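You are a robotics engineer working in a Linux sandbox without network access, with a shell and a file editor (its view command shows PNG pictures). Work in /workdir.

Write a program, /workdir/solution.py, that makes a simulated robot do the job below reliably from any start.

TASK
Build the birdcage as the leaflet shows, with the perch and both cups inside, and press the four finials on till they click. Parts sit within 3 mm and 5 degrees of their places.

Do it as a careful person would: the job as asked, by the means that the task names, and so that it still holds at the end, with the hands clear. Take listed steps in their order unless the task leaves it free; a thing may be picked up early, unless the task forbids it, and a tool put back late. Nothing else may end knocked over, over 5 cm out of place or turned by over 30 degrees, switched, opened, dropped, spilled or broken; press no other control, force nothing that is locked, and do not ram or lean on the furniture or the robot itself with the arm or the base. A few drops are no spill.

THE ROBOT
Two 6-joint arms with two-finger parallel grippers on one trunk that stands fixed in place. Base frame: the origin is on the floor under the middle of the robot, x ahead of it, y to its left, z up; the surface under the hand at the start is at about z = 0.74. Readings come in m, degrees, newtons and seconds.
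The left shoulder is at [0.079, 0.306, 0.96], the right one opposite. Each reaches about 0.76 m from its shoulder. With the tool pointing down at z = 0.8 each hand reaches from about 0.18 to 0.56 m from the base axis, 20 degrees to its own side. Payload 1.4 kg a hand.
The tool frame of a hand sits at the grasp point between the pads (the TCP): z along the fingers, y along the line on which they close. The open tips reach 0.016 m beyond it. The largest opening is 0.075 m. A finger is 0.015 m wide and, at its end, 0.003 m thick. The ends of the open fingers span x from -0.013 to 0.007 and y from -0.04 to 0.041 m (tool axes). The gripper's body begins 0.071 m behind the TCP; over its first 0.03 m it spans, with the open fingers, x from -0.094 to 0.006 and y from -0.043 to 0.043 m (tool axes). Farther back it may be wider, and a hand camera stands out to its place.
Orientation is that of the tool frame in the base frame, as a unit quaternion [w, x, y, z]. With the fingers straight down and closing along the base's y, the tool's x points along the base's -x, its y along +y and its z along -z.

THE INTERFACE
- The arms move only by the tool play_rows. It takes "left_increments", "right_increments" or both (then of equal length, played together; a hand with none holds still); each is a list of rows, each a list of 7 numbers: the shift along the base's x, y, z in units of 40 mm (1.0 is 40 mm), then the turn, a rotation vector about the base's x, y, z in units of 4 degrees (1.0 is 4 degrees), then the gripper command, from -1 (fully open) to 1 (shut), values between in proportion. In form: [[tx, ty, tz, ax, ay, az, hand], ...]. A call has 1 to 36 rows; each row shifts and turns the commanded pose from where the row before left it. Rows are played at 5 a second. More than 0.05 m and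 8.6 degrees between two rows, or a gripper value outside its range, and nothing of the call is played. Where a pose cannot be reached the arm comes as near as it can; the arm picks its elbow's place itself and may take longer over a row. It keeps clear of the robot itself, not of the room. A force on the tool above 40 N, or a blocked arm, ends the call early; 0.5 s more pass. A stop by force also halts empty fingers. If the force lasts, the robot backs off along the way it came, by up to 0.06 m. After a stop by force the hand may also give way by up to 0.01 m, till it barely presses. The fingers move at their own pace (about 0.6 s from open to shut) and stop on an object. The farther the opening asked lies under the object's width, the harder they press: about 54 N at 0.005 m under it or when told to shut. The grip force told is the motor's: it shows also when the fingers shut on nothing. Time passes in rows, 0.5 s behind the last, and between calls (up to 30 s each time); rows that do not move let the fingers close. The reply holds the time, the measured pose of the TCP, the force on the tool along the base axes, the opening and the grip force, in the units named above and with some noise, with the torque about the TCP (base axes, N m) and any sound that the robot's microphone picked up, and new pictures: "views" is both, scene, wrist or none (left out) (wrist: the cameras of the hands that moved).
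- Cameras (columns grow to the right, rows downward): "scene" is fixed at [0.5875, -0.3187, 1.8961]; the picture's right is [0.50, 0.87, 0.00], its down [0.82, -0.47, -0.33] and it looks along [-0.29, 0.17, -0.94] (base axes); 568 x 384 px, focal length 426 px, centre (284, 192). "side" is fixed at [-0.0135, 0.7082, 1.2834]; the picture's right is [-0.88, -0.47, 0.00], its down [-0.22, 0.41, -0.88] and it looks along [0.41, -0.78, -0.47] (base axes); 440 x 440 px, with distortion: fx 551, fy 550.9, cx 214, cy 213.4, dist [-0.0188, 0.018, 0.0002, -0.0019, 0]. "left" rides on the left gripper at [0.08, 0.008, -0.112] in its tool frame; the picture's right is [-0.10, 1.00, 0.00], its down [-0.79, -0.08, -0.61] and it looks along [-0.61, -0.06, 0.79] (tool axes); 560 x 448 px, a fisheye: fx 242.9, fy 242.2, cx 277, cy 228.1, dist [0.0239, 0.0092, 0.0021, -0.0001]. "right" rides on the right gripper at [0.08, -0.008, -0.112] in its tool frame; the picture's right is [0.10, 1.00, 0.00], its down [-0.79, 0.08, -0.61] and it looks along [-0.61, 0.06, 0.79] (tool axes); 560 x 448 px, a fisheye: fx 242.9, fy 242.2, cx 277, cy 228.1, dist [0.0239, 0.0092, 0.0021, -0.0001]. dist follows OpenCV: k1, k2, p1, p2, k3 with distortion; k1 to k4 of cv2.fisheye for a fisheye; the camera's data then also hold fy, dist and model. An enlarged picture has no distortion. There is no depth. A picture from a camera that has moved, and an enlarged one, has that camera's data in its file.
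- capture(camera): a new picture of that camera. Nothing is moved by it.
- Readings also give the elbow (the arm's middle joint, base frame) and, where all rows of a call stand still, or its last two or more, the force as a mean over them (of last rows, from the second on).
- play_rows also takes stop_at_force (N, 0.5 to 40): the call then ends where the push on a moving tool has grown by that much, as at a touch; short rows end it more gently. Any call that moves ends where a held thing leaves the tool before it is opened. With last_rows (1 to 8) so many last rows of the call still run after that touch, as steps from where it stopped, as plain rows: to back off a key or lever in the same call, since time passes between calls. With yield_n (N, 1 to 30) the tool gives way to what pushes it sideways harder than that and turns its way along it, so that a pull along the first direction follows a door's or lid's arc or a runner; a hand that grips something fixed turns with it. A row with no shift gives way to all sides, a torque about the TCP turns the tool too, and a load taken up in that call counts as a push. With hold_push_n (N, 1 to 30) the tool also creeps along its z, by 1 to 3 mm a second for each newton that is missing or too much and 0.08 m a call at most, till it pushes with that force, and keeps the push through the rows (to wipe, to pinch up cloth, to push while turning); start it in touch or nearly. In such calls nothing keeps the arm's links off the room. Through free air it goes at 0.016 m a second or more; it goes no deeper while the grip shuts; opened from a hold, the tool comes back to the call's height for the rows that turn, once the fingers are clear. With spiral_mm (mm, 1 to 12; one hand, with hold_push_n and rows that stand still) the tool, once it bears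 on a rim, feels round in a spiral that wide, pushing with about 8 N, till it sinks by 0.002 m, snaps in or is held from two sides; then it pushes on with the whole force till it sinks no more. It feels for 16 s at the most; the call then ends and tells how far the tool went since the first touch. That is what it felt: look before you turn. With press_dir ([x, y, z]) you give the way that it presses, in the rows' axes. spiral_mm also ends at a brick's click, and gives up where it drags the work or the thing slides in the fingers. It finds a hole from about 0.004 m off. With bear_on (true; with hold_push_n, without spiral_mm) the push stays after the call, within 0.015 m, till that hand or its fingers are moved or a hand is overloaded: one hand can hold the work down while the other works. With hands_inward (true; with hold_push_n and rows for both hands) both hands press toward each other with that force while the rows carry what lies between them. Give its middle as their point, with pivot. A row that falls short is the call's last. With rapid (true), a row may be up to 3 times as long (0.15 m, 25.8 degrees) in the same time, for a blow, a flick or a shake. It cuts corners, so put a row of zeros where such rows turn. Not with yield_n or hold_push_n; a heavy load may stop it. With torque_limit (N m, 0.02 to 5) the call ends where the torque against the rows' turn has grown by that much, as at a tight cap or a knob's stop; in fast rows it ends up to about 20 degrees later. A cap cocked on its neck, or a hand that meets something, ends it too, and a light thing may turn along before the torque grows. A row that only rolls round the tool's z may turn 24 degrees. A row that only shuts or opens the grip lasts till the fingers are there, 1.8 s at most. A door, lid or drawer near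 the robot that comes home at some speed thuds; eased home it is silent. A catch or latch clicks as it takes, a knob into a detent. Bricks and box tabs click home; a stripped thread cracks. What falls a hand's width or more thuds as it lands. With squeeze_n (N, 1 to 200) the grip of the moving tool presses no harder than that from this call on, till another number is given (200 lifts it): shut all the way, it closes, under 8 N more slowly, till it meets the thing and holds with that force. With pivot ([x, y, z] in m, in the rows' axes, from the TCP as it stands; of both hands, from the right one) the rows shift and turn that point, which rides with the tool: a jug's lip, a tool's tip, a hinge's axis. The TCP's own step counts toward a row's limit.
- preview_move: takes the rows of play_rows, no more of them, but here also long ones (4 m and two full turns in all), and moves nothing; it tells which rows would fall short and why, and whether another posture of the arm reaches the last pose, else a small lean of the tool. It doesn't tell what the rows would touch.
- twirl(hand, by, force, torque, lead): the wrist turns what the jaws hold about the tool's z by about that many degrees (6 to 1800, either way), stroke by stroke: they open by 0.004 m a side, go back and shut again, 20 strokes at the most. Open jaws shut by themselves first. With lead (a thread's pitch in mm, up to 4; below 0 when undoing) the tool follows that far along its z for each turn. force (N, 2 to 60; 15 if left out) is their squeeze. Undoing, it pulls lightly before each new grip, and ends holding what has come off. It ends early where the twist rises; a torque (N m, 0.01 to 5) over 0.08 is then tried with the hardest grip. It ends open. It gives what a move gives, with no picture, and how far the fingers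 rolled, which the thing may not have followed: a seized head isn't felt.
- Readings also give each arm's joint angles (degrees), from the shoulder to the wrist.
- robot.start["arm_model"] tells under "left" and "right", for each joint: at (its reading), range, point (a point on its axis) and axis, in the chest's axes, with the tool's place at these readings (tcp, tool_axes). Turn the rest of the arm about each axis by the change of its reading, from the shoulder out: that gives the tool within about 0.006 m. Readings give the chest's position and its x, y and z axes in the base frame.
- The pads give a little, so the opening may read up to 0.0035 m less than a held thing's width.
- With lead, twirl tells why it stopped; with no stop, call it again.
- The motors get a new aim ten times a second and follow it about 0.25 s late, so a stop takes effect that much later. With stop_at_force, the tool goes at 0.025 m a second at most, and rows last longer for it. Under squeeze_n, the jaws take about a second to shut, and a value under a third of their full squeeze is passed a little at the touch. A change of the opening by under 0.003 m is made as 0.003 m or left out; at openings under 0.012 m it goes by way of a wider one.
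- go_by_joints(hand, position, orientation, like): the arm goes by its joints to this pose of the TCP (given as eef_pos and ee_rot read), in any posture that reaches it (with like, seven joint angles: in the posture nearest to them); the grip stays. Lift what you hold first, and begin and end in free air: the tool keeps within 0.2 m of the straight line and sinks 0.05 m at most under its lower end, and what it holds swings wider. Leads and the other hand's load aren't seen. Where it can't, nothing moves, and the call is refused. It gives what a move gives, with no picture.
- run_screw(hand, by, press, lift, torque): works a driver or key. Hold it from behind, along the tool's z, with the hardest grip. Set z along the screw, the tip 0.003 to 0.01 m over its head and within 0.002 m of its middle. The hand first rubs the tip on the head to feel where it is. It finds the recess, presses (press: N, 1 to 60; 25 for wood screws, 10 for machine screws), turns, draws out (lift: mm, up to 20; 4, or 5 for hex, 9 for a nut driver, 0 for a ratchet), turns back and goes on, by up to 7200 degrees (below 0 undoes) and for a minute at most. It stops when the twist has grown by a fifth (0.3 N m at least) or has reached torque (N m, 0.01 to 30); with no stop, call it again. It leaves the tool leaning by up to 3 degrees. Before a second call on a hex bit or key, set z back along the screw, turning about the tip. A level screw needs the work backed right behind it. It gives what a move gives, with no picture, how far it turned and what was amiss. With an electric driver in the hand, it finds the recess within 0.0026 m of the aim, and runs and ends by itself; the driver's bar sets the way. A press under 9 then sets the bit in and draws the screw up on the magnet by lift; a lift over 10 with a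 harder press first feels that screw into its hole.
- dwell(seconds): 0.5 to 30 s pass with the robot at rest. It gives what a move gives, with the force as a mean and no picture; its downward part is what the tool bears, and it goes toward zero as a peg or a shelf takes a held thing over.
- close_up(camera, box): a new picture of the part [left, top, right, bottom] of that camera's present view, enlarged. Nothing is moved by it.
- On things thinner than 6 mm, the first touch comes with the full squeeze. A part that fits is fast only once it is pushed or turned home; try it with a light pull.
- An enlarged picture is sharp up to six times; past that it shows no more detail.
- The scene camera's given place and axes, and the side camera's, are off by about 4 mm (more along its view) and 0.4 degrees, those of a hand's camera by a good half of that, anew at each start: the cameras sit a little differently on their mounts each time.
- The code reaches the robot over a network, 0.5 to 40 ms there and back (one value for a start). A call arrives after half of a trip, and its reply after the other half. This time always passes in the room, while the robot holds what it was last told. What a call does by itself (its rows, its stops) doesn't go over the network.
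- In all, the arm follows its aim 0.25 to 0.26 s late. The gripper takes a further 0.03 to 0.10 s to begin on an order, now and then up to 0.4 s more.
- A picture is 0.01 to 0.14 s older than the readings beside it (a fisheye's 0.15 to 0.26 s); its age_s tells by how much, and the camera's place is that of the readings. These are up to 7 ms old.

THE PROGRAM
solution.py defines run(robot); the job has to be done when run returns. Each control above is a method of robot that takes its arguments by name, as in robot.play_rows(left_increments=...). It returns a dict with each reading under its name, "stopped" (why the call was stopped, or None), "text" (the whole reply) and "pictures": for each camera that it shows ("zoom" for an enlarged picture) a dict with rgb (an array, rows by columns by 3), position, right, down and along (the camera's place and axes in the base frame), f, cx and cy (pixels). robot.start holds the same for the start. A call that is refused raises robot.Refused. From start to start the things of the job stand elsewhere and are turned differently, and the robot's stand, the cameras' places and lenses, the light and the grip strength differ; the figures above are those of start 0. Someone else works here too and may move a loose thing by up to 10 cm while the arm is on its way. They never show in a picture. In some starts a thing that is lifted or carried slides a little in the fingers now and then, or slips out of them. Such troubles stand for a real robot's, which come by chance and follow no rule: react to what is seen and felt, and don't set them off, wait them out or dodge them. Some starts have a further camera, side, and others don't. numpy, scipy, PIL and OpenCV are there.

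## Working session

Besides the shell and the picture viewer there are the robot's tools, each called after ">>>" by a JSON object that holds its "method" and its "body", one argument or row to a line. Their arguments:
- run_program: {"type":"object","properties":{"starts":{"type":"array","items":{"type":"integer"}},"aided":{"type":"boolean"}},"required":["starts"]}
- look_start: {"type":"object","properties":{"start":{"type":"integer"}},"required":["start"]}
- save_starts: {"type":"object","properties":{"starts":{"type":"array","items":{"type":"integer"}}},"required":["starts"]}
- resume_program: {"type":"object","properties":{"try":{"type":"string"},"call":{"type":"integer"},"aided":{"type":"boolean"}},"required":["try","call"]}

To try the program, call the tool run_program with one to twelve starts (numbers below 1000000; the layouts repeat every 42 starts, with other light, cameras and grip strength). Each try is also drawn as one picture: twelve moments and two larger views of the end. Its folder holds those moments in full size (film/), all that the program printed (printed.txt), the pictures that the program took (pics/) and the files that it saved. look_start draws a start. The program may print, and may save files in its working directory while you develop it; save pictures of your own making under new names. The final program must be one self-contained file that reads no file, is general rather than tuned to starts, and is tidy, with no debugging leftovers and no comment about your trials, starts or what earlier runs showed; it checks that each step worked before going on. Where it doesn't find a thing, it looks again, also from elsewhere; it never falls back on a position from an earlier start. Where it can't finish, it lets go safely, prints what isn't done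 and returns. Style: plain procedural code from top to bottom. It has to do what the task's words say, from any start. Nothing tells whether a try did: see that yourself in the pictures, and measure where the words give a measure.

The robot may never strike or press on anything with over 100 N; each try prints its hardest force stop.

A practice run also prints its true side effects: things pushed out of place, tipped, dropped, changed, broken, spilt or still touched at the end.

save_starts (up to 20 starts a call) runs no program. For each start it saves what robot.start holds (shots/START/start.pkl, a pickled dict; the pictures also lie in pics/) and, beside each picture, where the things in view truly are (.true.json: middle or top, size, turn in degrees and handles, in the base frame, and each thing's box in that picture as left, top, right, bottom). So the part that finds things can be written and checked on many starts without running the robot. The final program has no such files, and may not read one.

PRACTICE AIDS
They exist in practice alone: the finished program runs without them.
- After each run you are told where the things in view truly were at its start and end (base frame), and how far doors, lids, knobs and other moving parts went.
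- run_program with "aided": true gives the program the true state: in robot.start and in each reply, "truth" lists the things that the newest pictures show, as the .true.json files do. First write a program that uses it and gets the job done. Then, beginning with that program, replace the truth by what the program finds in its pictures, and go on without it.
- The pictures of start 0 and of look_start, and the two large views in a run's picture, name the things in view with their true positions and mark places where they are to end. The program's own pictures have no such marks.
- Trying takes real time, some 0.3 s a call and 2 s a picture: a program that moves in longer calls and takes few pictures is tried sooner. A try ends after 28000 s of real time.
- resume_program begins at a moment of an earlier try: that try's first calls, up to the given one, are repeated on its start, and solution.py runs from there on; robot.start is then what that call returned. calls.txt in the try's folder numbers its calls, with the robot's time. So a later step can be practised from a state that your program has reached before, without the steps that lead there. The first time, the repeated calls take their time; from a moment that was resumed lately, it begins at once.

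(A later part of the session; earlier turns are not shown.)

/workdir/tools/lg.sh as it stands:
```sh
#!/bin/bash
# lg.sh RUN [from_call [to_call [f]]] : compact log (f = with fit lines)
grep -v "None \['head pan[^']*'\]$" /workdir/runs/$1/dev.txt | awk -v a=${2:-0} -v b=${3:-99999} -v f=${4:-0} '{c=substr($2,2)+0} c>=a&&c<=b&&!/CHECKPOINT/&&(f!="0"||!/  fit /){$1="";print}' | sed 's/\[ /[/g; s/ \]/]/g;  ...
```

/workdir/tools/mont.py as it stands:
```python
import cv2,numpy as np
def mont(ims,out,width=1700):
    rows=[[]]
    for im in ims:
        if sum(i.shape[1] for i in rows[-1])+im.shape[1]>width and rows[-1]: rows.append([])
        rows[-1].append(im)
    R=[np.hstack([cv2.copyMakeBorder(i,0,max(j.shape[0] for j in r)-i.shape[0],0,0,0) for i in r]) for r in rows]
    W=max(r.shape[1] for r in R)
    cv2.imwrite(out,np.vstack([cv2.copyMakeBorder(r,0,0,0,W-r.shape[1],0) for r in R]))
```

```bash
cd /workdir; tools/lg.sh 024_start107 0 60; tools/lg.sh 024_start107 116 162 f; ls runs/024_start107; ls runs/024_start107/pics | head -60; cat tools/fm.py
```

```text
#13 floor [.3804 -.16 .74] -86.9
#13 roof [.5032 -.4442 .74] 121.1
#13 leaflet [.6055 -.0684 .74] -.3
#13 rack [.4033 .1279 .74] .0
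#13 water cup [.4902 -.0071 .74] .1
#13 finial 1 [.5583 -.055 .749] 117.2
#13 finial 2 [.5456 -.1271 .749] -70.6
#13 finial 3 [.2 -.2199 .749] -71.0
#13 finial 4 [.1946 -.2807 .749] -176.3
#13 seed cup [.335 .0569 .74] .1
#28 WORK [320 -20 740]/0
#28 TAKE finial 1 left 2.47 [-30 64 67 10 -25 24]>[-49 36 125 39 13 37] to [240 200 743]/90
#31 REST finial 1 ('[.9 -4.4 0] [0 -0 -.2]', 'lies')
#39 held .0169 [-3.3 2 -.3]
#44 LETGO finial 1 [.5 .8 -.9] [.3 -.2 -.6] [-.3 -1 6.4]
#49 REST finial 1 False
#57 TAKE finial 2 right 1.77 [22 54 78 34 3 -88]>[-3 17 148 1 -4 -64] to [324 -352 749]/-120
#60 REST finial 2 ('[-1 2.1 0] [0 0 1.3]', 'lies')
#117 fit 145 examine<see_rest ['finial'] x1 share .20 n 94 [-1.1 -5 3.9] [0 -0 .5]
#117 fit 146 examine<see_rest ['finial'] x1 share .11 n 94 [5.7 -13 -3.7] [-0 0 -44.3]
#117 fit 147 examine<see_rest ['finial'] x1 share .12 n 102 [-3.2 -5.2 -3.4] [0 -0 20.4]
#117 fit 148 examine<see_rest ['finial'] x1 share .21 n 94 [-1.2 -.8 4.4] [0 0 -.6]
#117 fit 149 examine<see_rest ['finial'] x1 share .17 n 90 [-.4 -5.2 -2.9] [-0 0 -24.6]
#117 fit 150 examine<see_rest ['finial'] x1 share .07 n 107 [-2.8 2.6 2] [0 -0 36.6]
#117 fit 151 examine<see_rest ['finial'] x1 share .49 n 94 [-1.1 1.9 .9] [0 0 .7]
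#117 REST finial 2 ('[-1 -3.1 -3.1] [-20 -.1 .7]', 'stands')
#117 TAKE finial 3 right 2.00 [-11 25 151 19 19 57]>[-50 29 133 10 43 -76] to [320 -480 743]/30
#120 fit 152 examine<see_rest ['finial'] x1 share .67 n 85 [-2.2 -1.2 -.8] [0 -0 -.9]
#120 fit 153 examine<see_rest ['finial'] x1 share .15 n 85 [-2.1 -2.9 2.1] [0 -0 -15.3]
#120 fit 154 examine<see_rest ['finial'] x1 share .20 n 85 [-3.1 -2.6 -4.4] [0 0 -7.7]
#120 fit 155 examine<see_rest ['finial'] x1 share .18 n 86 [.7 -7.1 -3.5] [0 0 4.3]
#120 fit 156 examine<see_rest ['finial'] x1 share .18 n 85 [2.5 -4.3 -1.8] [0 0 -10.6]
#120 fit 157 examine<see_rest ['finial'] x1 share .14 n 85 [5.3 -1.7 -1.7] [-0 -0 -7]
#120 fit 158 examine<see_rest ['finial'] x1 share .38 n 67 [-1.2 -4.8 -4.4] [0 0 -.6]
#120 REST finial 3 ('[-2.2 -1.1 0] [0 -0 -.9]', 'lies')
#122 fit 159 locate<see ['finial'] x2 share .82 n 170 [.2 -.5 -.7] [-.1 -0 .1]
#125 fit 160 locate<see ['finial'] x2 share .77 n 170 [-0 -.6 .4] [-.1 -0 -.2]
#131 held .0164 [1.4 .1 -1.4]
#133 fit 161 seen<see_load ['finial'] x1 share .29 n 39 [-.2 -.1 -1] [.1 -.1 -0]
#133 fit 162 seen<<genexpr> ['finial'] x1 share .33 n 39 [-.4 -.2 -.9] [.2 -.3 0]
#133 fit 163 seen<<genexpr> ['finial'] x1 share .34 n 39 [-.5 -.2 -.9] [.1 -.2 0]
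#135 LETGO finial 3 [-.3 .9 .9] [0 -.1 .1] [-3.3 1.4 7.3]
#140 fit 164 examine<see_rest ['finial'] x1 share .32 n 95 [.1 .1 -2.7] [-0 -0 -.3]
#140 fit 165 examine<see_rest ['finial'] x1 share .02 n 60 [.3 -14.5 -.1] [0 -0 -58.3]
#140 fit 166 examine<see_rest ['finial'] x1 share .18 n 94 [5.5 -.5 -7.8] [0 -0 3.3]
#140 fit 167 examine<see_rest ['finial'] x1 share .29 n 89 [-9.9 -5.7 2] [0 0 -.2]
#140 fit 168 examine<see_rest ['finial'] x1 share .20 n 99 [-5.3 1.1 -1.9] [0 0 -9.8]
#140 fit 169 examine<see_rest ['finial'] x1 share .08 n 108 [4 -7.4 -3.5] [0 -0 39.2]
#140 fit 170 examine<see_rest ['finial'] x1 share .53 n 94 [-4.6 -2.6 .5] [0 0 -.1]
#140 REST finial 3 ('[-1.1 -.6 -3.1] [10 -17.3 -.1]', 'stands')
#140 TAKE finial 4 right 1.49 [6 38 129 44 -1 2]>[-69 47 106 48 20 47] to [235 -528 749]/60
#143 fit 171 examine<see_rest ['finial'] x1 share .05 n 85 [-4.8 -.9 .1] [0 0 -1.4]
#143 fit 172 examine<see_rest ['finial'] x1 share .03 n 85 [-4.1 1.5 -1.4] [-0 0 .5]
#143 fit 173 examine<see_rest ['finial'] x1 share .04 n 85 [-5.3 2.1 -.6] [0 0 -3.9]
#143 fit 174 examine<see_rest ['finial'] x1 share .03 n 85 [-4.7 2.2 -0] [0 0 -.4]
#143 fit 175 examine<see_rest ['finial'] x1 share .05 n 85 [-4.2 -.7 -1] [-0 -0 10.1]
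#143 fit 176 examine<see_rest ['finial'] x1 share .03 n 85 [-3.7 .1 -2] [0 -0 -2.6]
#143 fit 177 examine<see_rest ['finial'] x1 share .05 n 71 [-3.6 3.2 .6] [0 0 -.1]
#143 REST finial 4 False
#143 TROUBLE the finial 4 does not lie as it seemed
#146 fit 178 examine<forget_moved ['roof'] x1 share .93 n 396 [-3.4 3.7 7.4] [0 0 .4]
#147 fit 179 examine<forget_moved ['seed cup'] x1 share .76 n 164 [-.9 -.1 2.9] [0 0 0]
#148 fit 180 examine<forget_moved ['water cup'] x1 share .63 n 166 [-.4 0 .9] [0 0 0]
#149 fit 181 examine<forget_moved ['finial'] x1 share .47 n 78 [.2 .1 -.9] [0 0 0]
#150 fit 182 examine<forget_moved ['finial'] x1 share .73 n 92 [-1.2 4.2 1.1] [0 0 -.2]
#151 fit 183 examine<forget_moved ['finial'] x1 share .83 n 91 [-2.2 1.9 .9] [0 0 .2]
#152 fit 184 examine<spot ['finial'] x1 share .25 n 67 [-2.9 0 .3] [-0 -0 -2.3]
#152 fit 185 examine<spot ['finial'] x1 share .21 n 80 [-9.4 -3.5 -.1] [-0 -0 -12.5]
#152 fit 186 examine<spot ['finial'] x1 share .21 n 97 [-6.8 -3.6 .3] [0 -0 -.8]
#152 fit 187 examine<spot ['finial'] x1 share .17 n 86 [-12 3.9 -.1] [0 -0 -25.6]
#152 fit 188 examine<spot ['finial'] x1 share .22 n 68 [-11.7 -5.7 .2] [-0 0 4.5]
#152 fit 189 examine<spot ['finial'] x1 share .26 n 98 [-6.9 -6 -.3] [0 0 -1.9]
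#152 fit 190 examine<spot ['finial'] x1 share .61 n 65 [-7.7 -2.3 1.3] [0 0 1.9]
#153 fit 191 examine<spot ['finial'] x1 share .22 n 66 [5.7 6 -.1] [-0 0 1.7]
#153 fit 192 examine<spot ['finial'] x1 share .28 n 75 [5.7 .6 .2] [-0 0 -5.2]
#153 fit 193 examine<spot ['finial'] x1 share .29 n 75 [11.3 4.9 0] [-0 -0 -1.1]
#153 fit 194 examine<spot ['finial'] x1 share .21 n 69 [3.4 4.4 -.1] [-0 0 1.5]
#153 fit 195 examine<spot ['finial'] x1 share .28 n 97 [5.9 2.5 -.2] [0 -0 11.2]
#153 fit 196 examine<spot ['finial'] x1 share .23 n 100 [7.9 5 .2] [0 0 -16.6]
#153 fit 197 examine<spot ['finial'] x1 share .86 n 45 [7.6 2.9 -.8] [0 0 1.2]
#154 fit 198 examine<spot ['finial'] x1 share .14 n 74 [1.9 -5.3 -.1] [0 0 -4.2]
#154 fit 199 examine<spot ['finial'] x1 share .16 n 81 [2.6 -10.9 .4] [-0 0 .6]
#154 fit 200 examine<spot ['finial'] x1 share .17 n 101 [-.7 -11.2 -.4] [0 -0 2.9]
#154 fit 201 examine<spot ['finial'] x1 share .18 n 81 [1.1 -15.8 .1] [-0 -0 .4]
#154 fit 202 examine<spot ['finial'] x1 share .21 n 67 [6.7 -13.4 .1] [-0 0 3.5]
#154 fit 203 examine<spot ['finial'] x1 share .22 n 92 [5.5 -5.9 -.6] [0 0 3.9]
#154 fit 204 examine<spot ['finial'] x1 share .58 n 71 [3 -8.2 -4.4] [0 0 -2.5]
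#155 fit 205 examine<spot ['finial'] x1 share .15 n 83 [8.6 1.6 .1] [0 0 2.1]
#155 fit 206 examine<spot ['finial'] x1 share .25 n 66 [2.9 -3 -.1] [0 -0 -1.2]
#155 fit 207 examine<spot ['finial'] x1 share .25 n 92 [9.4 -3.7 -.5] [0 -0 -1.1]
#155 fit 208 examine<spot ['finial'] x1 share .26 n 67 [13 1.1 .2] [-0 -0 -5.5]
#155 fit 209 examine<spot ['finial'] x1 share .16 n 87 [6.6 8.4 .1] [-0 0 12.5]
#155 fit 210 examine<spot ['finial'] x1 share .21 n 101 [9.6 -.6 -.3] [0 -0 -9.1]
#155 fit 211 examine<spot ['finial'] x1 share .19 n 64 [7.1 -2.4 .1] [0 0 -.2]
#158 fit 212 examine<spot ['finial'] x1 share .53 n 52 [7.2 4.4 .6] [-0 0 14.7]
#158 fit 213 examine<spot ['finial'] x1 share .53 n 49 [3 1.3 .5] [-0 0 -15.4]
#158 fit 214 examine<spot ['finial'] x1 share .54 n 47 [5.5 -2.6 .1] [0 -0 -15.3]
#158 fit 215 examine<spot ['finial'] x1 share .57 n 31 [-9.2 6.1 .1] [-0 -0 9.4]
#158 fit 216 examine<spot ['finial'] x1 share .39 n 66 [1.2 5.8 .4] [0 -0 -7.8]
#158 fit 217 examine<spot ['finial'] x1 share .39 n 73 [4 4.2 .7] [-0 -0 -15.1]
#158 fit 218 examine<spot ['finial'] x1 share .48 n 60 [1.2 -5.2 -.8] [0 0 -2.3]
#159 fit 219 examine<spot ['finial'] x1 share .28 n 22 [-11.6 10.2 .6] [-0 -0 6.8]
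#159 fit 220 examine<spot ['finial'] x1 share .17 n 31 [-11.3 5.5 .3] [0 -0 17.3]
#159 fit 221 examine<spot ['finial'] x1 share .05 n 48 [-4.3 4.1 -0] [0 -0 3.9]
#159 fit 222 examine<spot ['finial'] x1 share .18 n 61 [-1.5 10.2 .7] [-0 -0 -8.7]
#159 fit 223 examine<spot ['finial'] x1 share .15 n 29 [-9.9 6.9 .3] [-0 0 -.7]
#159 fit 224 examine<spot ['finial'] x1 share .18 n 41 [-7.9 6.6 .2] [-0 0 -4.8]
#159 fit 225 examine<spot ['finial'] x1 share .38 n 48 [-8.6 13.9 1.2] [0 0 -7.3]
#160 fit 226 examine<spot ['finial'] x1 share .05 n 29 [-5.3 3.3 -0] [0 0 5.5]
#160 fit 227 examine<spot ['finial'] x1 share .04 n 36 [-.1 .8 .1] [-0 -0 -.9]
#160 fit 228 examine<spot ['finial'] x1 share .02 n 22 [1.3 -.8 0] [-0 -0 .6]
#160 fit 229 examine<spot ['finial'] x1 share .00 n 0 [0 0 0] [0 0 0]
#160 fit 230 examine<spot ['finial'] x1 share .02 n 27 [-.8 -.1 -0] [-0 -0 1]
#160 fit 231 examine<spot ['finial'] x1 share .02 n 32 [-6.3 1.1 -.1] [-0 0 9.6]
#160 fit 232 examine<spot ['finial'] x1 share .12 n 32 [-4.1 3.3 -0] [0 0 .1]
#161 fit 233 examine<spot ['finial'] x1 share .23 n 61 [-10 -1.8 .7] [0 -0 -30.1]
#161 fit 234 examine<spot ['finial'] x1 share .42 n 51 [-9.5 -3.5 .7] [0 -0 -17.7]
#161 fit 235 examine<spot ['finial'] x1 share .70 n 42 [-7.5 .9 -.8] [0 0 13.9]
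#161 fit 236 examine<spot ['finial'] x1 share .16 n 51 [-8.9 .8 .5] [-0 -0 -7.7]
#161 fit 237 examine<spot ['finial'] x1 share .23 n 49 [-10 -6 0] [-0 0 -15.3]
#161 fit 238 examine<spot ['finial'] x1 share .57 n 64 [-11.6 -4.8 -.2] [0 0 14.4]
#161 fit 239 examine<spot ['finial'] x1 share .37 n 59 [-9 -4.3 -.3] [0 0 2.6]
#161 TAKE finial 4 left 2.79 [7 60 66 56 -8 -69]>[40 30 123 31 -6 -36] to [288 436 749]/150
calls.txt
ck117.pkl
ck140.pkl
ck161.pkl
ck183.pkl
ck218.pkl
ck222.pkl
ck245.pkl
ck271.pkl
ck28.pkl
ck307.pkl
ck345.pkl
ck379.pkl
ck421.pkl
ck454.pkl
ck487.pkl
ck523.pkl
ck57.pkl
ck572.pkl
ck625.pkl
ck677.pkl
ck731.pkl
ck781.pkl
ck81.pkl
ck825.pkl
ck872.pkl
ck912.pkl
ck918.pkl
ck924.pkl
ck931.pkl
ck937.pkl
ck943.pkl
ck950.pkl
ck97.pkl
dev.txt
f0001.jpg
f0002.jpg
f0003.jpg
f0004.jpg
f0005.jpg
f0006.jpg
f0007.jpg
f0008.jpg
f0009.jpg
f0010.jpg
f0011.jpg
f0012.jpg
f0013.jpg
f0014.jpg
f0015.jpg
f0016.jpg
f0017.jpg
f0018.jpg
f0019.jpg
f0020.jpg
f0021.jpg
f0022.jpg
f0023.jpg
f0024.jpg
f0025.jpg
f0026.jpg
f0027.jpg
f0028.jpg
f0029.jpg
f0030.jpg
f0031.jpg
f0032.jpg
f0033.jpg
f0034.jpg
f0035.jpg
f0036.jpg
f0037.jpg
f0038.jpg
f0039.jpg
f0040.jpg
f0041.jpg
f0042.jpg
f0043.jpg
f0044.jpg
f0045.jpg
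f0046.jpg
f0047.jpg
f0048.jpg
f0049.jpg
f0050.jpg
f0051.jpg
f0052.jpg
f0053.jpg
f0054.jpg
f0055.jpg
f0056.jpg
f0057.jpg
f0058.jpg
f0059.jpg
f0060.jpg
f0061.jpg
f0062.jpg
f0063.jpg
f0064.jpg
f0065.jpg
f0066.jpg
f0067.jpg
f0068.jpg
f0069.jpg
f0070.jpg
f0071.jpg
f0072.jpg
f0073.jpg
f0074.jpg
f0075.jpg
f0076.jpg
f0077.jpg
f0078.jpg
f0079.jpg
f0080.jpg
f0081.jpg
f0082.jpg
f0083.jpg
f0084.jpg
f0085.jpg
f0086.jpg
f0087.jpg
f0088.jpg
f0089.jpg
f0090.jpg
f0091.jpg
f0092.jpg
f0093.jpg
f0094.jpg
f0095.jpg
f0096.jpg
f0097.jpg
f0098.jpg
f0099.jpg
f0100.jpg
f0101.jpg
f0102.jpg
f0103.jpg
f0104.jpg
f0105.jpg
f0106.jpg
f0107.jpg
f0108.jpg
f0109.jpg
f0110.jpg
f0111.jpg
f0112.jpg
f0113.jpg
f0114.jpg
f0115.jpg
f0116.jpg
f0117.jpg
f0118.jpg
f0119.jpg
f0120.jpg
f0121.jpg
f0122.jpg
f0123.jpg
f0124.jpg
f0125.jpg
f0126.jpg
f0127.jpg
f0128.jpg
f0129.jpg
f0130.jpg
f0131.jpg
f0132.jpg
f0133.jpg
f0134.jpg
f0135.jpg
f0136.jpg
f0137.jpg
f0138.jpg
f0139.jpg
f0140.jpg
f0141.jpg
f0142.jpg
f0143.jpg
f0144.jpg
f0145.jpg
f0146.jpg
f0147.jpg
f0148.jpg
f0149.jpg
f0150.jpg
f0151.jpg
f0152.jpg
f0153.jpg
f0154.jpg
f0155.jpg
f0156.jpg
f0157.jpg
f0158.jpg
f0159.jpg
f0160.jpg
f0161.jpg
f0162.jpg
f0163.jpg
f0164.jpg
f0165.jpg
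f0166.jpg
f0167.jpg
f0168.jpg
f0169.jpg
f0170.jpg
f0171.jpg
f0172.jpg
f0173.jpg
f0174.jpg
f0175.jpg
f0176.jpg
f0177.jpg
f0178.jpg
f0179.jpg
f0180.jpg
f0181.jpg
f0182.jpg
f0183.jpg
f0184.jpg
f0185.jpg
f0186.jpg
f0187.jpg
f0188.jpg
f0189.jpg
f0190.jpg
f0191.jpg
f0192.jpg
f0193.jpg
f0194.jpg
f0195.jpg
f0196.jpg
f0197.jpg
f0198.jpg
f0199.jpg
f0200.jpg
f0201.jpg
f0202.jpg
f0203.jpg
f0204.jpg
f0205.jpg
f0206.jpg
f0207.jpg
f0208.jpg
f0209.jpg
f0210.jpg
f0211.jpg
f0212.jpg
f0213.jpg
f0214.jpg
f0215.jpg
f0216.jpg
f0217.jpg
f0218.jpg
f0219.jpg
f0220.jpg
f0221.jpg
f0222.jpg
f0223.jpg
f0224.jpg
f0225.jpg
f0226.jpg
f0227.jpg
f0228.jpg
f0229.jpg
f0230.jpg
f0231.jpg
f0232.jpg
f0233.jpg
f0234.jpg
f0235.jpg
f0236.jpg
f0237.jpg
f0238.jpg
f0239.jpg
f0240.jpg
f0241.jpg
f0242.jpg
f0243.jpg
f0244.jpg
f0245.jpg
f0246.jpg
f0247.jpg
f0248.jpg
f0249.jpg
f0250.jpg
f0251.jpg
f0252.jpg
f0253.jpg
f0254.jpg
f0255.jpg
f0256.jpg
f0257.jpg
f0258.jpg
f0259.jpg
f0260.jpg
f0261.jpg
f0262.jpg
f0263.jpg
f0264.jpg
f0265.jpg
f0266.jpg
f0267.jpg
f0268.jpg
f0269.jpg
f0270.jpg
f0271.jpg
f0272.jpg
f0273.jpg
f0274.jpg
f0275.jpg
f0276.jpg
f0277.jpg
f0278.jpg
f0279.jpg
f0280.jpg
f0281.jpg
f0282.jpg
f0283.jpg
f0284.jpg
f0285.jpg
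f0286.jpg
f0287.jpg
f0288.jpg
f0289.jpg
f0290.jpg
f0291.jpg
f0292.jpg
f0293.jpg
f0294.jpg
f0295.jpg
f0296.jpg
f0297.jpg
f0298.jpg
f0299.jpg
f0300.jpg
f0301.jpg
f0302.jpg
f0303.jpg
f0304.jpg
f0305.jpg
f0306.jpg
f0307.jpg
f0308.jpg
f0309.jpg
f0310.jpg
f0311.jpg
f0312.jpg
f0313.jpg
f0314.jpg
f0315.jpg
f0316.jpg
f0317.jpg
f0318.jpg
f0319.jpg
f0320.jpg
f0321.jpg
f0322.jpg
f0323.jpg
f0324.jpg
f0325.jpg
f0326.jpg
f0327.jpg
f0328.jpg
f0329.jpg
f0330.jpg
f0331.jpg
f0332.jpg
f0333.jpg
f0334.jpg
f0335.jpg
f0336.jpg
f0337.jpg
f0338.jpg
f0339.jpg
f0340.jpg
f0341.jpg
f0342.jpg
f0343.jpg
f0344.jpg
f0345.jpg
f0346.jpg
f0347.jpg
f0348.jpg
f0349.jpg
f0350.jpg
f0351.jpg
f0352.jpg
f0353.jpg
f0354.jpg
f0355.jpg
f0356.jpg
f0357.jpg
f0358.jpg
f0359.jpg
f0360.jpg
f0361.jpg
f0362.jpg
f0363.jpg
f0364.jpg
f0365.jpg
f0366.jpg
f0367.jpg
f0368.jpg
f0369.jpg
f0370.jpg
f0371.jpg
f0372.jpg
f0373.jpg
f0374.jpg
f0375.jpg
f0376.jpg
f0377.jpg
f0378.jpg
f0379.jpg
f0380.jpg
f0381.jpg
f0382.jpg
f0383.jpg
f0384.jpg
f0385.jpg
f0386.jpg
f0387.jpg
f0388.jpg
f0389.jpg
f0390.jpg
f0391.jpg
f0392.jpg
f0393.jpg
f0394.jpg
f0395.jpg
f0396.jpg
f0397.jpg
f0398.jpg
f0399.jpg
f0400.jpg
f0401.jpg
f0402.jpg
f0403.jpg
f0404.jpg
f0405.jpg
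f0406.jpg
f0407.jpg
f0408.jpg
f0409.jpg
f0410.jpg
f0411.jpg
f0412.jpg
f0413.jpg
f0414.jpg
f0415.jpg
f0416.jpg
f0417.jpg
f0418.jpg
f0419.jpg
f0420.jpg
f0421.jpg
f0422.jpg
f0423.jpg
f0424.jpg
f0425.jpg
f0426.jpg
f0427.jpg
f0428.jpg
f0429.jpg
f0430.jpg
f0431.jpg
f0432.jpg
f0433.jpg
f0434.jpg
f0435.jpg
f0436.jpg
f0437.jpg
f0438.jpg
f0439.jpg
f0440.jpg
f0441.jpg
f0442.jpg
f0443.jpg
f0444.jpg
f0445.jpg
f0446.jpg
f0447.jpg
f0448.jpg
f0449.jpg
f0450.jpg
f0451.jpg
f0452.jpg
f0453.jpg
f0454.jpg
f0455.jpg
f0456.jpg
f0457.jpg
f0458.jpg
f0459.jpg
f0460.jpg
f0461.jpg
f0462.jpg
f0463.jpg
f0464.jpg
f0465.jpg
f0466.jpg
f0467.jpg
f0468.jpg
f0469.jpg
f0470.jpg
f0471.jpg
f0472.jpg
f0473.jpg
f0474.jpg
f0475.jpg
f0476.jpg
f0477.jpg
f0478.jpg
f0479.jpg
f0480.jpg
f0481.jpg
f0482.jpg
f0483.jpg
f0484.jpg
f0485.jpg
f0486.jpg
f0487.jpg
f0488.jpg
f0489.jpg
f0490.jpg
f0491.jpg
f0492.jpg
f0493.jpg
f0494.jpg
f0495.jpg
f0496.jpg
f0497.jpg
f0498.jpg
f0499.jpg
f0500.jpg
f0501.jpg
f0502.jpg
f0503.jpg
f0504.jpg
f0505.jpg
f0506.jpg
f0507.jpg
f0508.jpg
f0509.jpg
f0510.jpg
f0511.jpg
f0512.jpg
f0513.jpg
f0514.jpg
f0515.jpg
f0516.jpg
f0517.jpg
f0518.jpg
f0519.jpg
f0520.jpg
f0521.jpg
f0522.jpg
f0523.jpg
f0524.jpg
f0525.jpg
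f0526.jpg
f0527.jpg
f0528.jpg
f0529.jpg
f0530.jpg
f0531.jpg
f0532.jpg
f0533.jpg
f0534.jpg
f0535.jpg
f0536.jpg
f0537.jpg
f0538.jpg
f0539.jpg
f0540.jpg
f0541.jpg
f0542.jpg
f0543.jpg
f0544.jpg
f0545.jpg
f0546.jpg
f0547.jpg
f0548.jpg
f0549.jpg
f0550.jpg
f0551.jpg
f0552.jpg
f0553.jpg
f0554.jpg
f0555.jpg
f0556.jpg
f0557.jpg
f0558.jpg
f0559.jpg
f0560.jpg
f0561.jpg
f0562.jpg
f0563.jpg
f0564.jpg
f0565.jpg
f0566.jpg
f0567.jpg
f0568.jpg
f0569.jpg
f0570.jpg
f0571.jpg
f0572.jpg
f0573.jpg
f0574.jpg
f0575.jpg
f0576.jpg
f0577.jpg
f0578.jpg
f0579.jpg
f0580.jpg
f0581.jpg
f0582.jpg
f0583.jpg
f0584.jpg
f0585.jpg
f0586.jpg
f0587.jpg
f0588.jpg
f0589.jpg
f0590.jpg
f0591.jpg
f0592.jpg
f0593.jpg
f0594.jpg
f0595.jpg
f0596.jpg
f0597.jpg
f0598.jpg
f0599.jpg
f0600.jpg
f0601.jpg
f0602.jpg
f0603.jpg
f0604.jpg
f0605.jpg
f0606.jpg
f0607.jpg
f0608.jpg
f0609.jpg
f0610.jpg
f0611.jpg
f0612.jpg
f0613.jpg
f0614.jpg
f0615.jpg
f0616.jpg
f0617.jpg
f0618.jpg
f0619.jpg
f0620.jpg
f0621.jpg
f0622.jpg
f0623.jpg
f0624.jpg
f0625.jpg
f0626.jpg
f0627.jpg
f0628.jpg
f0629.jpg
f0630.jpg
f0631.jpg
f0632.jpg
f0633.jpg
f0634.jpg
f0635.jpg
f0636.jpg
f0637.jpg
f0638.jpg
f0639.jpg
f0640.jpg
f0641.jpg
f0642.jpg
f0643.jpg
f0644.jpg
f0645.jpg
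f0646.jpg
f0647.jpg
f0648.jpg
f0649.jpg
f0650.jpg
f0651.jpg
f0652.jpg
f0653.jpg
f0654.jpg
f0655.jpg
f0656.jpg
f0657.jpg
f0658.jpg
f0659.jpg
f0660.jpg
f0661.jpg
f0662.jpg
f0663.jpg
f0664.jpg
f0665.jpg
f0666.jpg
f0667.jpg
f0668.jpg
f0669.jpg
f0670.jpg
f0671.jpg
f0672.jpg
f0673.jpg
f0674.jpg
f0675.jpg
f0676.jpg
f0677.jpg
f0678.jpg
f0679.jpg
f0680.jpg
f0681.jpg
f0682.jpg
f0683.jpg
f0684.jpg
f0685.jpg
f0686.jpg
f0687.jpg
f0688.jpg
f0689.jpg
f0690.jpg
f0691.jpg
f0692.jpg
f0693.jpg
f0694.jpg
f0695.jpg
f0696.jpg
f0697.jpg
f0698.jpg
f0699.jpg
f0700.jpg
f0701.jpg
f0702.jpg
f0703.jpg
f0704.jpg
f0705.jpg
f0706.jpg
f0707.jpg
f0708.jpg
f0709.jpg
f0710.jpg
f0711.jpg
f0712.jpg
f0713.jpg
f0714.jpg
f0715.jpg
f0716.jpg
f0717.jpg
f0718.jpg
f0719.jpg
f0720.jpg
f0721.jpg
f0722.jpg
f0723.jpg
f0724.jpg
f0725.jpg
f0726.jpg
f0727.jpg
f0728.jpg
f0729.jpg
f0730.jpg
f0731.jpg
f0732.jpg
f0733.jpg
f0734.jpg
f0735.jpg
f0736.jpg
f0737.jpg
f0738.jpg
f0739.jpg
f0740.jpg
f0741.jpg
f0742.jpg
f0743.jpg
f0744.jpg
f0745.jpg
f0746.jpg
f0747.jpg
f0748.jpg
f0749.jpg
f0750.jpg
f0751.jpg
f0752.jpg
f0753.jpg
f0754.jpg
f0755.jpg
f0756.jpg
f0757.jpg
f0758.jpg
f0759.jpg
f0760.jpg
f0761.jpg
f0762.jpg
f0763.jpg
f0764.jpg
f0765.jpg
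f0766.jpg
f0767.jpg
f0768.jpg
f0769.jpg
f0770.jpg
f0771.jpg
f0772.jpg
f0773.jpg
f0774.jpg
f0775.jpg
f0776.jpg
f0777.jpg
f0778.jpg
f0779.jpg
f0780.jpg
f0781.jpg
f0782.jpg
f0783.jpg
f0784.jpg
f0785.jpg
f0786.jpg
f0787.jpg
f0788.jpg
f0789.jpg
f0790.jpg
f0791.jpg
f0792.jpg
f0793.jpg
f0794.jpg
f0795.jpg
f0796.jpg
f0797.jpg
f0798.jpg
f0799.jpg
f0800.jpg
f0801.jpg
f0802.jpg
f0803.jpg
f0804.jpg
f0805.jpg
f0806.jpg
f0807.jpg
f0808.jpg
f0809.jpg
f0810.jpg
f0811.jpg
f0812.jpg
f0813.jpg
f0814.jpg
f0815.jpg
f0816.jpg
f0817.jpg
f0818.jpg
f0819.jpg
f0820.jpg
f0821.jpg
f0822.jpg
f0823.jpg
f0824.jpg
f0825.jpg
f0826.jpg
f0827.jpg
f0828.jpg
f0829.jpg
f0830.jpg
f0831.jpg
f0832.jpg
f0833.jpg
f0834.jpg
f0835.jpg
f0836.jpg
f0837.jpg
f0838.jpg
f0839.jpg
f0840.jpg
f0841.jpg
f0842.jpg
f0843.jpg
f0844.jpg
f0845.jpg
f0846.jpg
f0847.jpg
f0848.jpg
f0849.jpg
f0850.jpg
f0851.jpg
f0852.jpg
f0853.jpg
f0854.jpg
f0855.jpg
f0856.jpg
f0857.jpg
f0858.jpg
f0859.jpg
f0860.jpg
f0861.jpg
f0862.jpg
f0863.jpg
f0864.jpg
f0865.jpg
f0866.jpg
f0867.jpg
f0868.jpg
f0869.jpg
f0870.jpg
f0871.jpg
f0872.jpg
f0873.jpg
f0874.jpg
f0875.jpg
f0876.jpg
f0877.jpg
f0878.jpg
f0879.jpg
f0880.jpg
f0881.jpg
f0882.jpg
f0883.jpg
f0884.jpg
f0885.jpg
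f0886.jpg
f0887.jpg
f0888.jpg
f0889.jpg
f0890.jpg
f0891.jpg
f0892.jpg
f0893.jpg
f0894.jpg
f0895.jpg
f0896.jpg
f0897.jpg
f0898.jpg
f0899.jpg
f0900.jpg
f0901.jpg
f0902.jpg
f0903.jpg
f0904.jpg
f0905.jpg
f0906.jpg
f0907.jpg
f0908.jpg
f0909.jpg
f0910.jpg
f0911.jpg
f0912.jpg
f0913.jpg
f0914.jpg
f0915.jpg
f0916.jpg
f0917.jpg
f0918.jpg
f0919.jpg
f0920.jpg
f0921.jpg
f0922.jpg
f0923.jpg
f0924.jpg
f0925.jpg
f0926.jpg
f0927.jpg
f0928.jpg
f0929.jpg
f0930.jpg
f0931.jpg
f0932.jpg
f0933.jpg
f0934.jpg
f0935.jpg
f0936.jpg
f0937.jpg
f0938.jpg
f0939.jpg
f0940.jpg
f0941.jpg
f0942.jpg
f0943.jpg
f0944.jpg
f0945.jpg
f0946.jpg
f0947.jpg
f0948.jpg
f0949.jpg
f0950.jpg
f0951.jpg
f0952.jpg
f0953.jpg
f0954.jpg
f0955.jpg
f0956.jpg
f0957.jpg
f0958.jpg
f0959.jpg
f0960.jpg
f0961.jpg
f0962.jpg
f0963.jpg
f0964.jpg
f0965.jpg
f0966.jpg
f0967.jpg
f0968.jpg
f0969.jpg
f0970.jpg
f0971.jpg
f0972.jpg
f0973.jpg
f0974.jpg
f0975.jpg
f0976.jpg
f0977.jpg
f0978.jpg
f0979.jpg
f0980.jpg
f0981.jpg
f0982.jpg
f0983.jpg
f0984.jpg
f0985.jpg
f0986.jpg
f0987.jpg
f0988.jpg
f0989.jpg
f0990.jpg
f0991.jpg
f0992.jpg
f0993.jpg
f0994.jpg
f0995.jpg
f0996.jpg
f0997.jpg
f0998.jpg
f0999.jpg
f1000.jpg
f1001.jpg
f1002.jpg
f1003.jpg
f1004.jpg
f1005.jpg
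f1006.jpg
f1007.jpg
f1008.jpg
f1009.jpg
f1010.jpg
f1011.jpg
f1012.jpg
f1013.jpg
f1014.jpg
f1015.jpg
f1016.jpg
f1017.jpg
f1018.jpg
f1019.jpg
f1020.jpg
f1021.jpg
f1022.jpg
f1023.jpg
f1024.jpg
f1025.jpg
f1026.jpg
f1027.jpg
f1028.jpg
f1029.jpg
f1030.jpg
f1031.jpg
f1032.jpg
f1033.jpg
f1034.jpg
f1035.jpg
f1036.jpg
f1037.jpg
f1038.jpg
f1039.jpg
f1040.jpg
f1041.jpg
f1042.jpg
f1043.jpg
f1044.jpg
f1045.jpg
f1046.jpg
f1047.jpg
f1048.jpg
f1049.jpg
f1050.jpg
f1051.jpg
f1052.jpg
f1053.jpg
f1054.jpg
f1055.jpg
f1056.jpg
f1057.jpg
f1058.jpg
f1059.jpg
f1060.jpg
f1061.jpg
f1062.jpg
f1063.jpg
f1064.jpg
f1065.jpg
f1066.jpg
f1067.jpg
f1068.jpg
f1069.jpg
f1070.jpg
f1071.jpg
f1072.jpg
f1073.jpg
f1074.jpg
f1075.jpg
f1076.jpg
f1077.jpg
f1078.jpg
f1079.jpg
f1080.jpg
f1081.jpg
f1082.jpg
f1083.jpg
f1084.jpg
f1085.jpg
f1086.jpg
film
film.png
fits.pkl
moves.pkl
pics
printed.txt
solution.py
state.pkl
000_left.json
000_left.png
000_right.json
000_right.png
000_scene.json
000_scene.png
000_side.json
000_side.png
004_scene.json
004_scene.png
005_zoom.json
005_zoom.png
006_zoom.json
006_zoom.png
008_zoom.json
008_zoom.png
009_zoom.json
009_zoom.png
010_zoom.json
010_zoom.png
011_zoom.json
011_zoom.png
012_zoom.json
012_zoom.png
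013_zoom.json
013_zoom.png
014_zoom.json
014_zoom.png
015_zoom.json
015_zoom.png
019_right.json
019_right.png
022_right.json
022_right.png
024_right.json
024_right.png
029_left.json
029_left.png
031_left.json
031_left.png
034_left.json
034_left.png
036_left.json
036_left.png
039_left.json
039_left.png
040_zoom.json
040_zoom.png
041_left.json
041_left.png
042_zoom.json
042_zoom.png
044_left.json
044_left.png
045_zoom.json
045_zoom.png
052_left.json
052_left.png
060_left.json
060_left.png
"""mont.py RUN out.png scale n1 n2 ... : montage of fit pictures (n or n:x0,y0,x1,y1)"""
import sys,cv2,numpy as np
run,out,sc=sys.argv[1],sys.argv[2],float(sys.argv[3]); ims=[]
for a in sys.argv[4:]:
    n,_,box=a.partition(':')
    im=cv2.imread('/workdir/runs/%s/f%04d.jpg'%(run,int(n)))
    if box: x0,y0,x1,y1=map(int,box.split(',')); im=im[y0:y1,x0:x1]
    im=cv2.resize(im,None,fx=sc,fy=sc,interpolation=cv2.INTER_CUBIC if sc>1 else cv2.INTER_AREA)
    im=(255*(im/255.)**.75).astype(np.uint8)
    cv2.putText(im,n,(4,16),0,.55,(255,255,0),2); ims.append(im)
rows=[[]]
for im in ims:
    if sum(i.shape[1] for i in rows[-1])+im.shape[1]>1700 and rows[-1]: rows.append([])
    rows[-1].append(im)
R=[np.hstack([cv2.copyMakeBorder(i,0,max(j.shape[0] for j in r)-i.shape[0],0,0,0) for i in r]) for r in rows]
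W=max(r.shape[1] for r in R)
cv2.imwrite(out,np.vstack([cv2.copyMakeBorder(r,0,0,0,W-r.shape[1],0) for r in R]))
```

```bash
cd /workdir; ls runs/024_start107/pics | grep -v json | grep -v zoom | sed -n 1,60p | tr '\n' ' '; sed -n '118,165p' runs/024_start107/calls.txt | cut -c1-110
```

```text
000_left.png 000_right.png 000_scene.png 000_side.png 004_scene.png 019_right.png 022_right.png 024_right.png 029_left.png 031_left.png 034_left.png 036_left.png 039_left.png 041_left.png 044_left.png 052_left.png 060_left.png 064_scene.png 073_right.png 075_right.png 078_right.png 088_right.png 096_right.png 1000_scene.png 1003_left.png 100_right.png 102_right.png 105_right.png 108_scene.png 116_right.png 118_right.png 121_right.png 128_right.png 135_right.png 139_right.png 141_right.png 144_right.png 154_right.png 160_right.png 164_right.png 167_scene.png 179_right.png 187_left.png 190_scene.png 202_right.png 210_left.png 213_scene.png 225_right.png 231_right.png 239_left.png 246_right.png 251_left.png 254_left.png 263_left.png 271_left.png 274_scene.png 281_right.png 283_right.png 292_right.png 299_right.png 118 179.5 s play_rows
119 179.5 s capture
120 179.5 s close_up
121 179.9 s capture
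122 179.9 s close_up
123 181.5 s play_rows
124 181.5 s capture
125 181.5 s close_up
126 183.2 s play_rows
127 184.0 s play_rows
128 184.7 s play_rows
129 185.4 s play_rows
130 186.3 s play_rows
131 188.0 s play_rows
132 194.0 s play_rows
133 194.0 s capture
134 196.1 s play_rows
135 197.0 s play_rows
136 198.1 s play_rows
137 199.0 s play_rows
138 200.6 s play_rows
139 200.6 s capture
140 200.6 s close_up
141 205.8 s play_rows
142 205.8 s capture
143 205.9 s close_up
144 209.7 s play_rows
145 209.8 s capture
146 209.8 s close_up
147 210.0 s close_up
148 210.1 s close_up
149 210.2 s close_up
150 210.3 s close_up
151 210.4 s close_up
152 210.7 s close_up
153 210.9 s close_up
154 211.3 s close_up
155 211.6 s close_up
156 215.4 s play_rows
157 215.4 s capture
158 215.6 s close_up
159 215.9 s close_up
160 216.2 s close_up
161 216.5 s close_up
162 221.1 s play_rows
163 225.5 s play_rows
164 225.5 s capture
165 225.5 s close_up
```

```bash
cd /workdir; python3 - <<'E'
import cv2,numpy as np
r='runs/024_start107/pics/'
ims=[cv2.imread(r+n) for n in ['139_right.png','141_right.png','144_right.png','164_right.png','179_right.png']]
ims.append(cv2.resize(cv2.imread(r+'167_scene.png'),(560,448)))
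ims=[(255*(i/255.)**.7).astype(np.uint8) for i in ims]
cv2.imwrite('my/t.png',np.vstack([np.hstack(ims[:3]),np.hstack(ims[3:])]))
E
```

```text
(no output)
```

View /workdir/my/t.png

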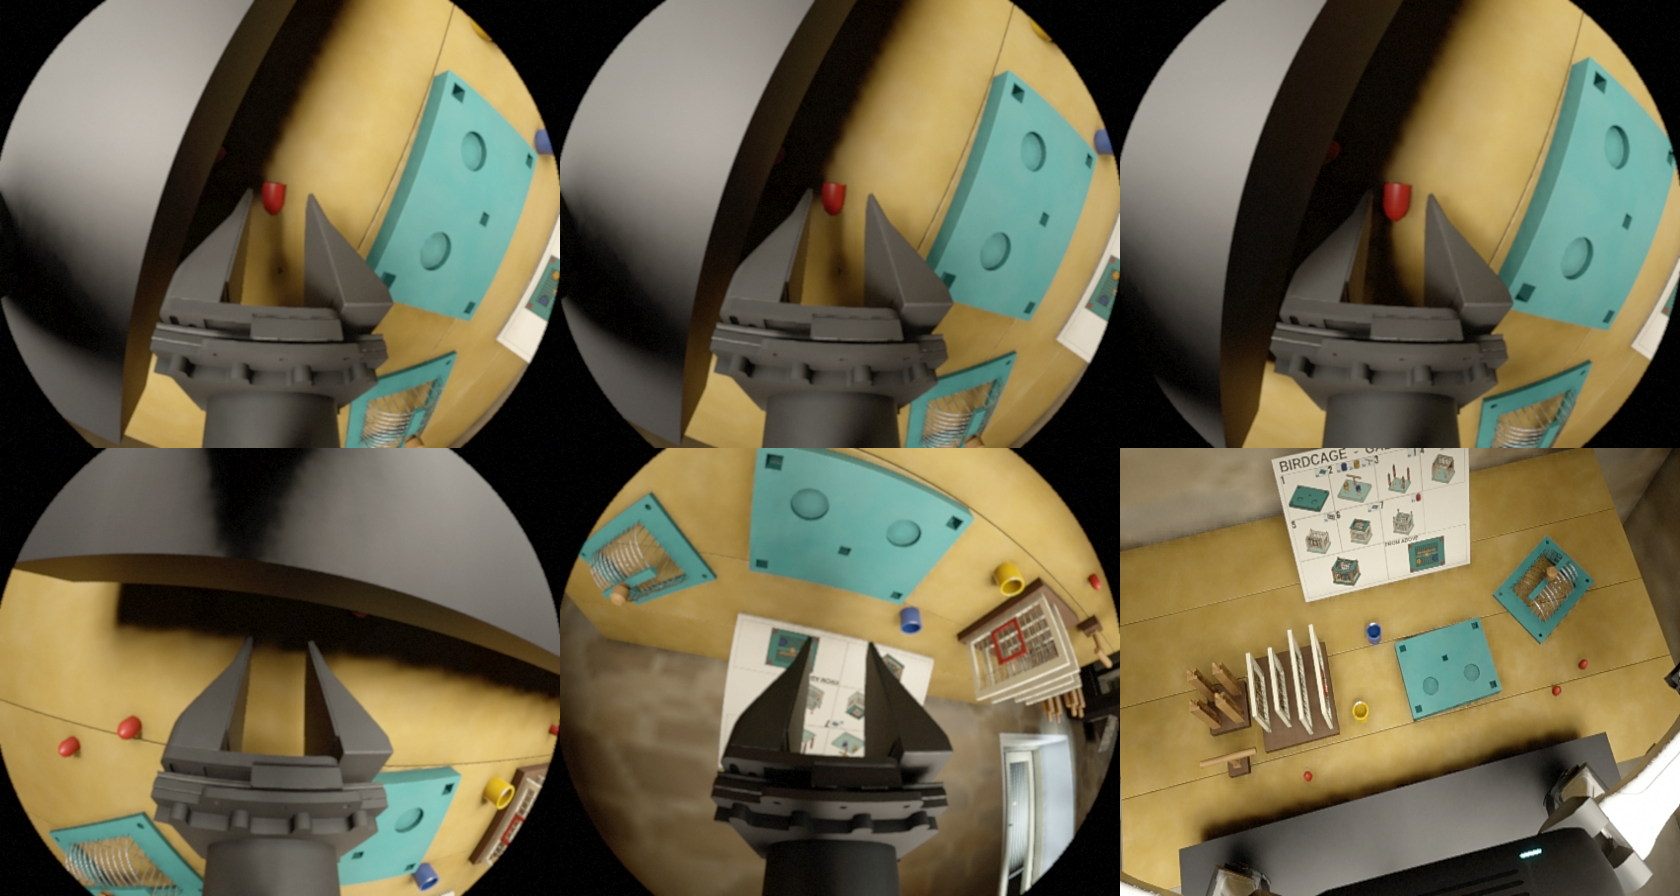

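```bash
cd /workdir; python3 - <<'E'
import cv2,numpy as np
r='runs/024_start107/pics/'
ims=[cv2.imread(r+n)[200:340,250:450] for n in ['000_scene.png','004_scene.png','064_scene.png','108_scene.png','167_scene.png']]
ims=[cv2.resize(i,None,fx=2.6,fy=2.6,interpolation=cv2.INTER_CUBIC) for i in ims]
ims.append(ims[0]*0)
ims=[(255*(i/255.)**.6).astype(np.uint8) for i in ims]
cv2.imwrite('my/t.png',np.vstack([np.hstack(ims[:3]),np.hstack(ims[3:])]))
E
tools/lg.sh 024_start107 880 1000
```

```text
#886 held .0166 [.4 -.4 -1.5]
#897 TOUCH [1.6 6 -2.7] [.3 -.8 -.1] F [1.1 .9 9.7]
#900 miss [-4.32 4.94 0] ['post 2', 'roof'] [-4.3 5 .1] [.4 -.8 -.8] F [1.1 .9 9.7]
#903 IN [-2.4 -1.1 -6.3] [-.1 -.4 -.4] F [-.6 .2 .8]
#907 !! play_rows None ['heard: snap']
#909 CLICK True height 1.2
#909 LETGO finial 3 [-1.1 -.6 1.2] [0 -.4 -.3] [-3.3 -2.9 2.7]
#912 SITS finial 3
#912 TAKE finial 4 right 3.88 [-38 24 133 6 16 -45]>[43 39 67 52 6 -16] to [416 45 902]/150
#915 REST finial 4 False
#915 TROUBLE the finial 4 does not lie as it seemed
#918 TAKE finial 4 right 3.88 [20 53 80 40 22 -68]>[43 39 67 52 6 -16] to [416 45 902]/150
#921 REST finial 4 False
#921 TROUBLE the finial 4 does not lie as it seemed
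#924 TAKE finial 4 right 3.29 [22 44 100 10 10 -20]>[42 34 76 42 8 -16] to [416 45 902]/-165
#927 REST finial 4 False
#927 TROUBLE the finial 4 does not lie as it seemed
#931 TAKE finial 4 left 3.16 [-36 67 58 25 -38 43]>[-24 23 96 39 -43 57] to [416 45 902]/-180
#934 REST finial 4 False
#934 TROUBLE the finial 4 does not lie as it seemed
#937 TAKE finial 4 right 3.08 [20 53 80 40 22 -68]>[43 39 67 52 6 -16] to [416 45 902]/150
#940 REST finial 4 False
#940 TROUBLE the finial 4 does not lie as it seemed
#943 TAKE finial 4 right 2.50 [22 44 100 10 10 -20]>[42 34 76 42 8 -16] to [416 45 902]/-165
#946 REST finial 4 False
#946 TROUBLE the finial 4 does not lie as it seemed
#950 TAKE finial 4 left 2.48 [-36 68 57 25 -38 44]>[-24 23 96 39 -43 57] to [416 45 902]/-180
#953 REST finial 4 False
#953 TROUBLE the finial 4 does not lie as it seemed
#953 TROUBLE the finial 4 does not lie as it seemed
#954 cpu 239.61300659
```

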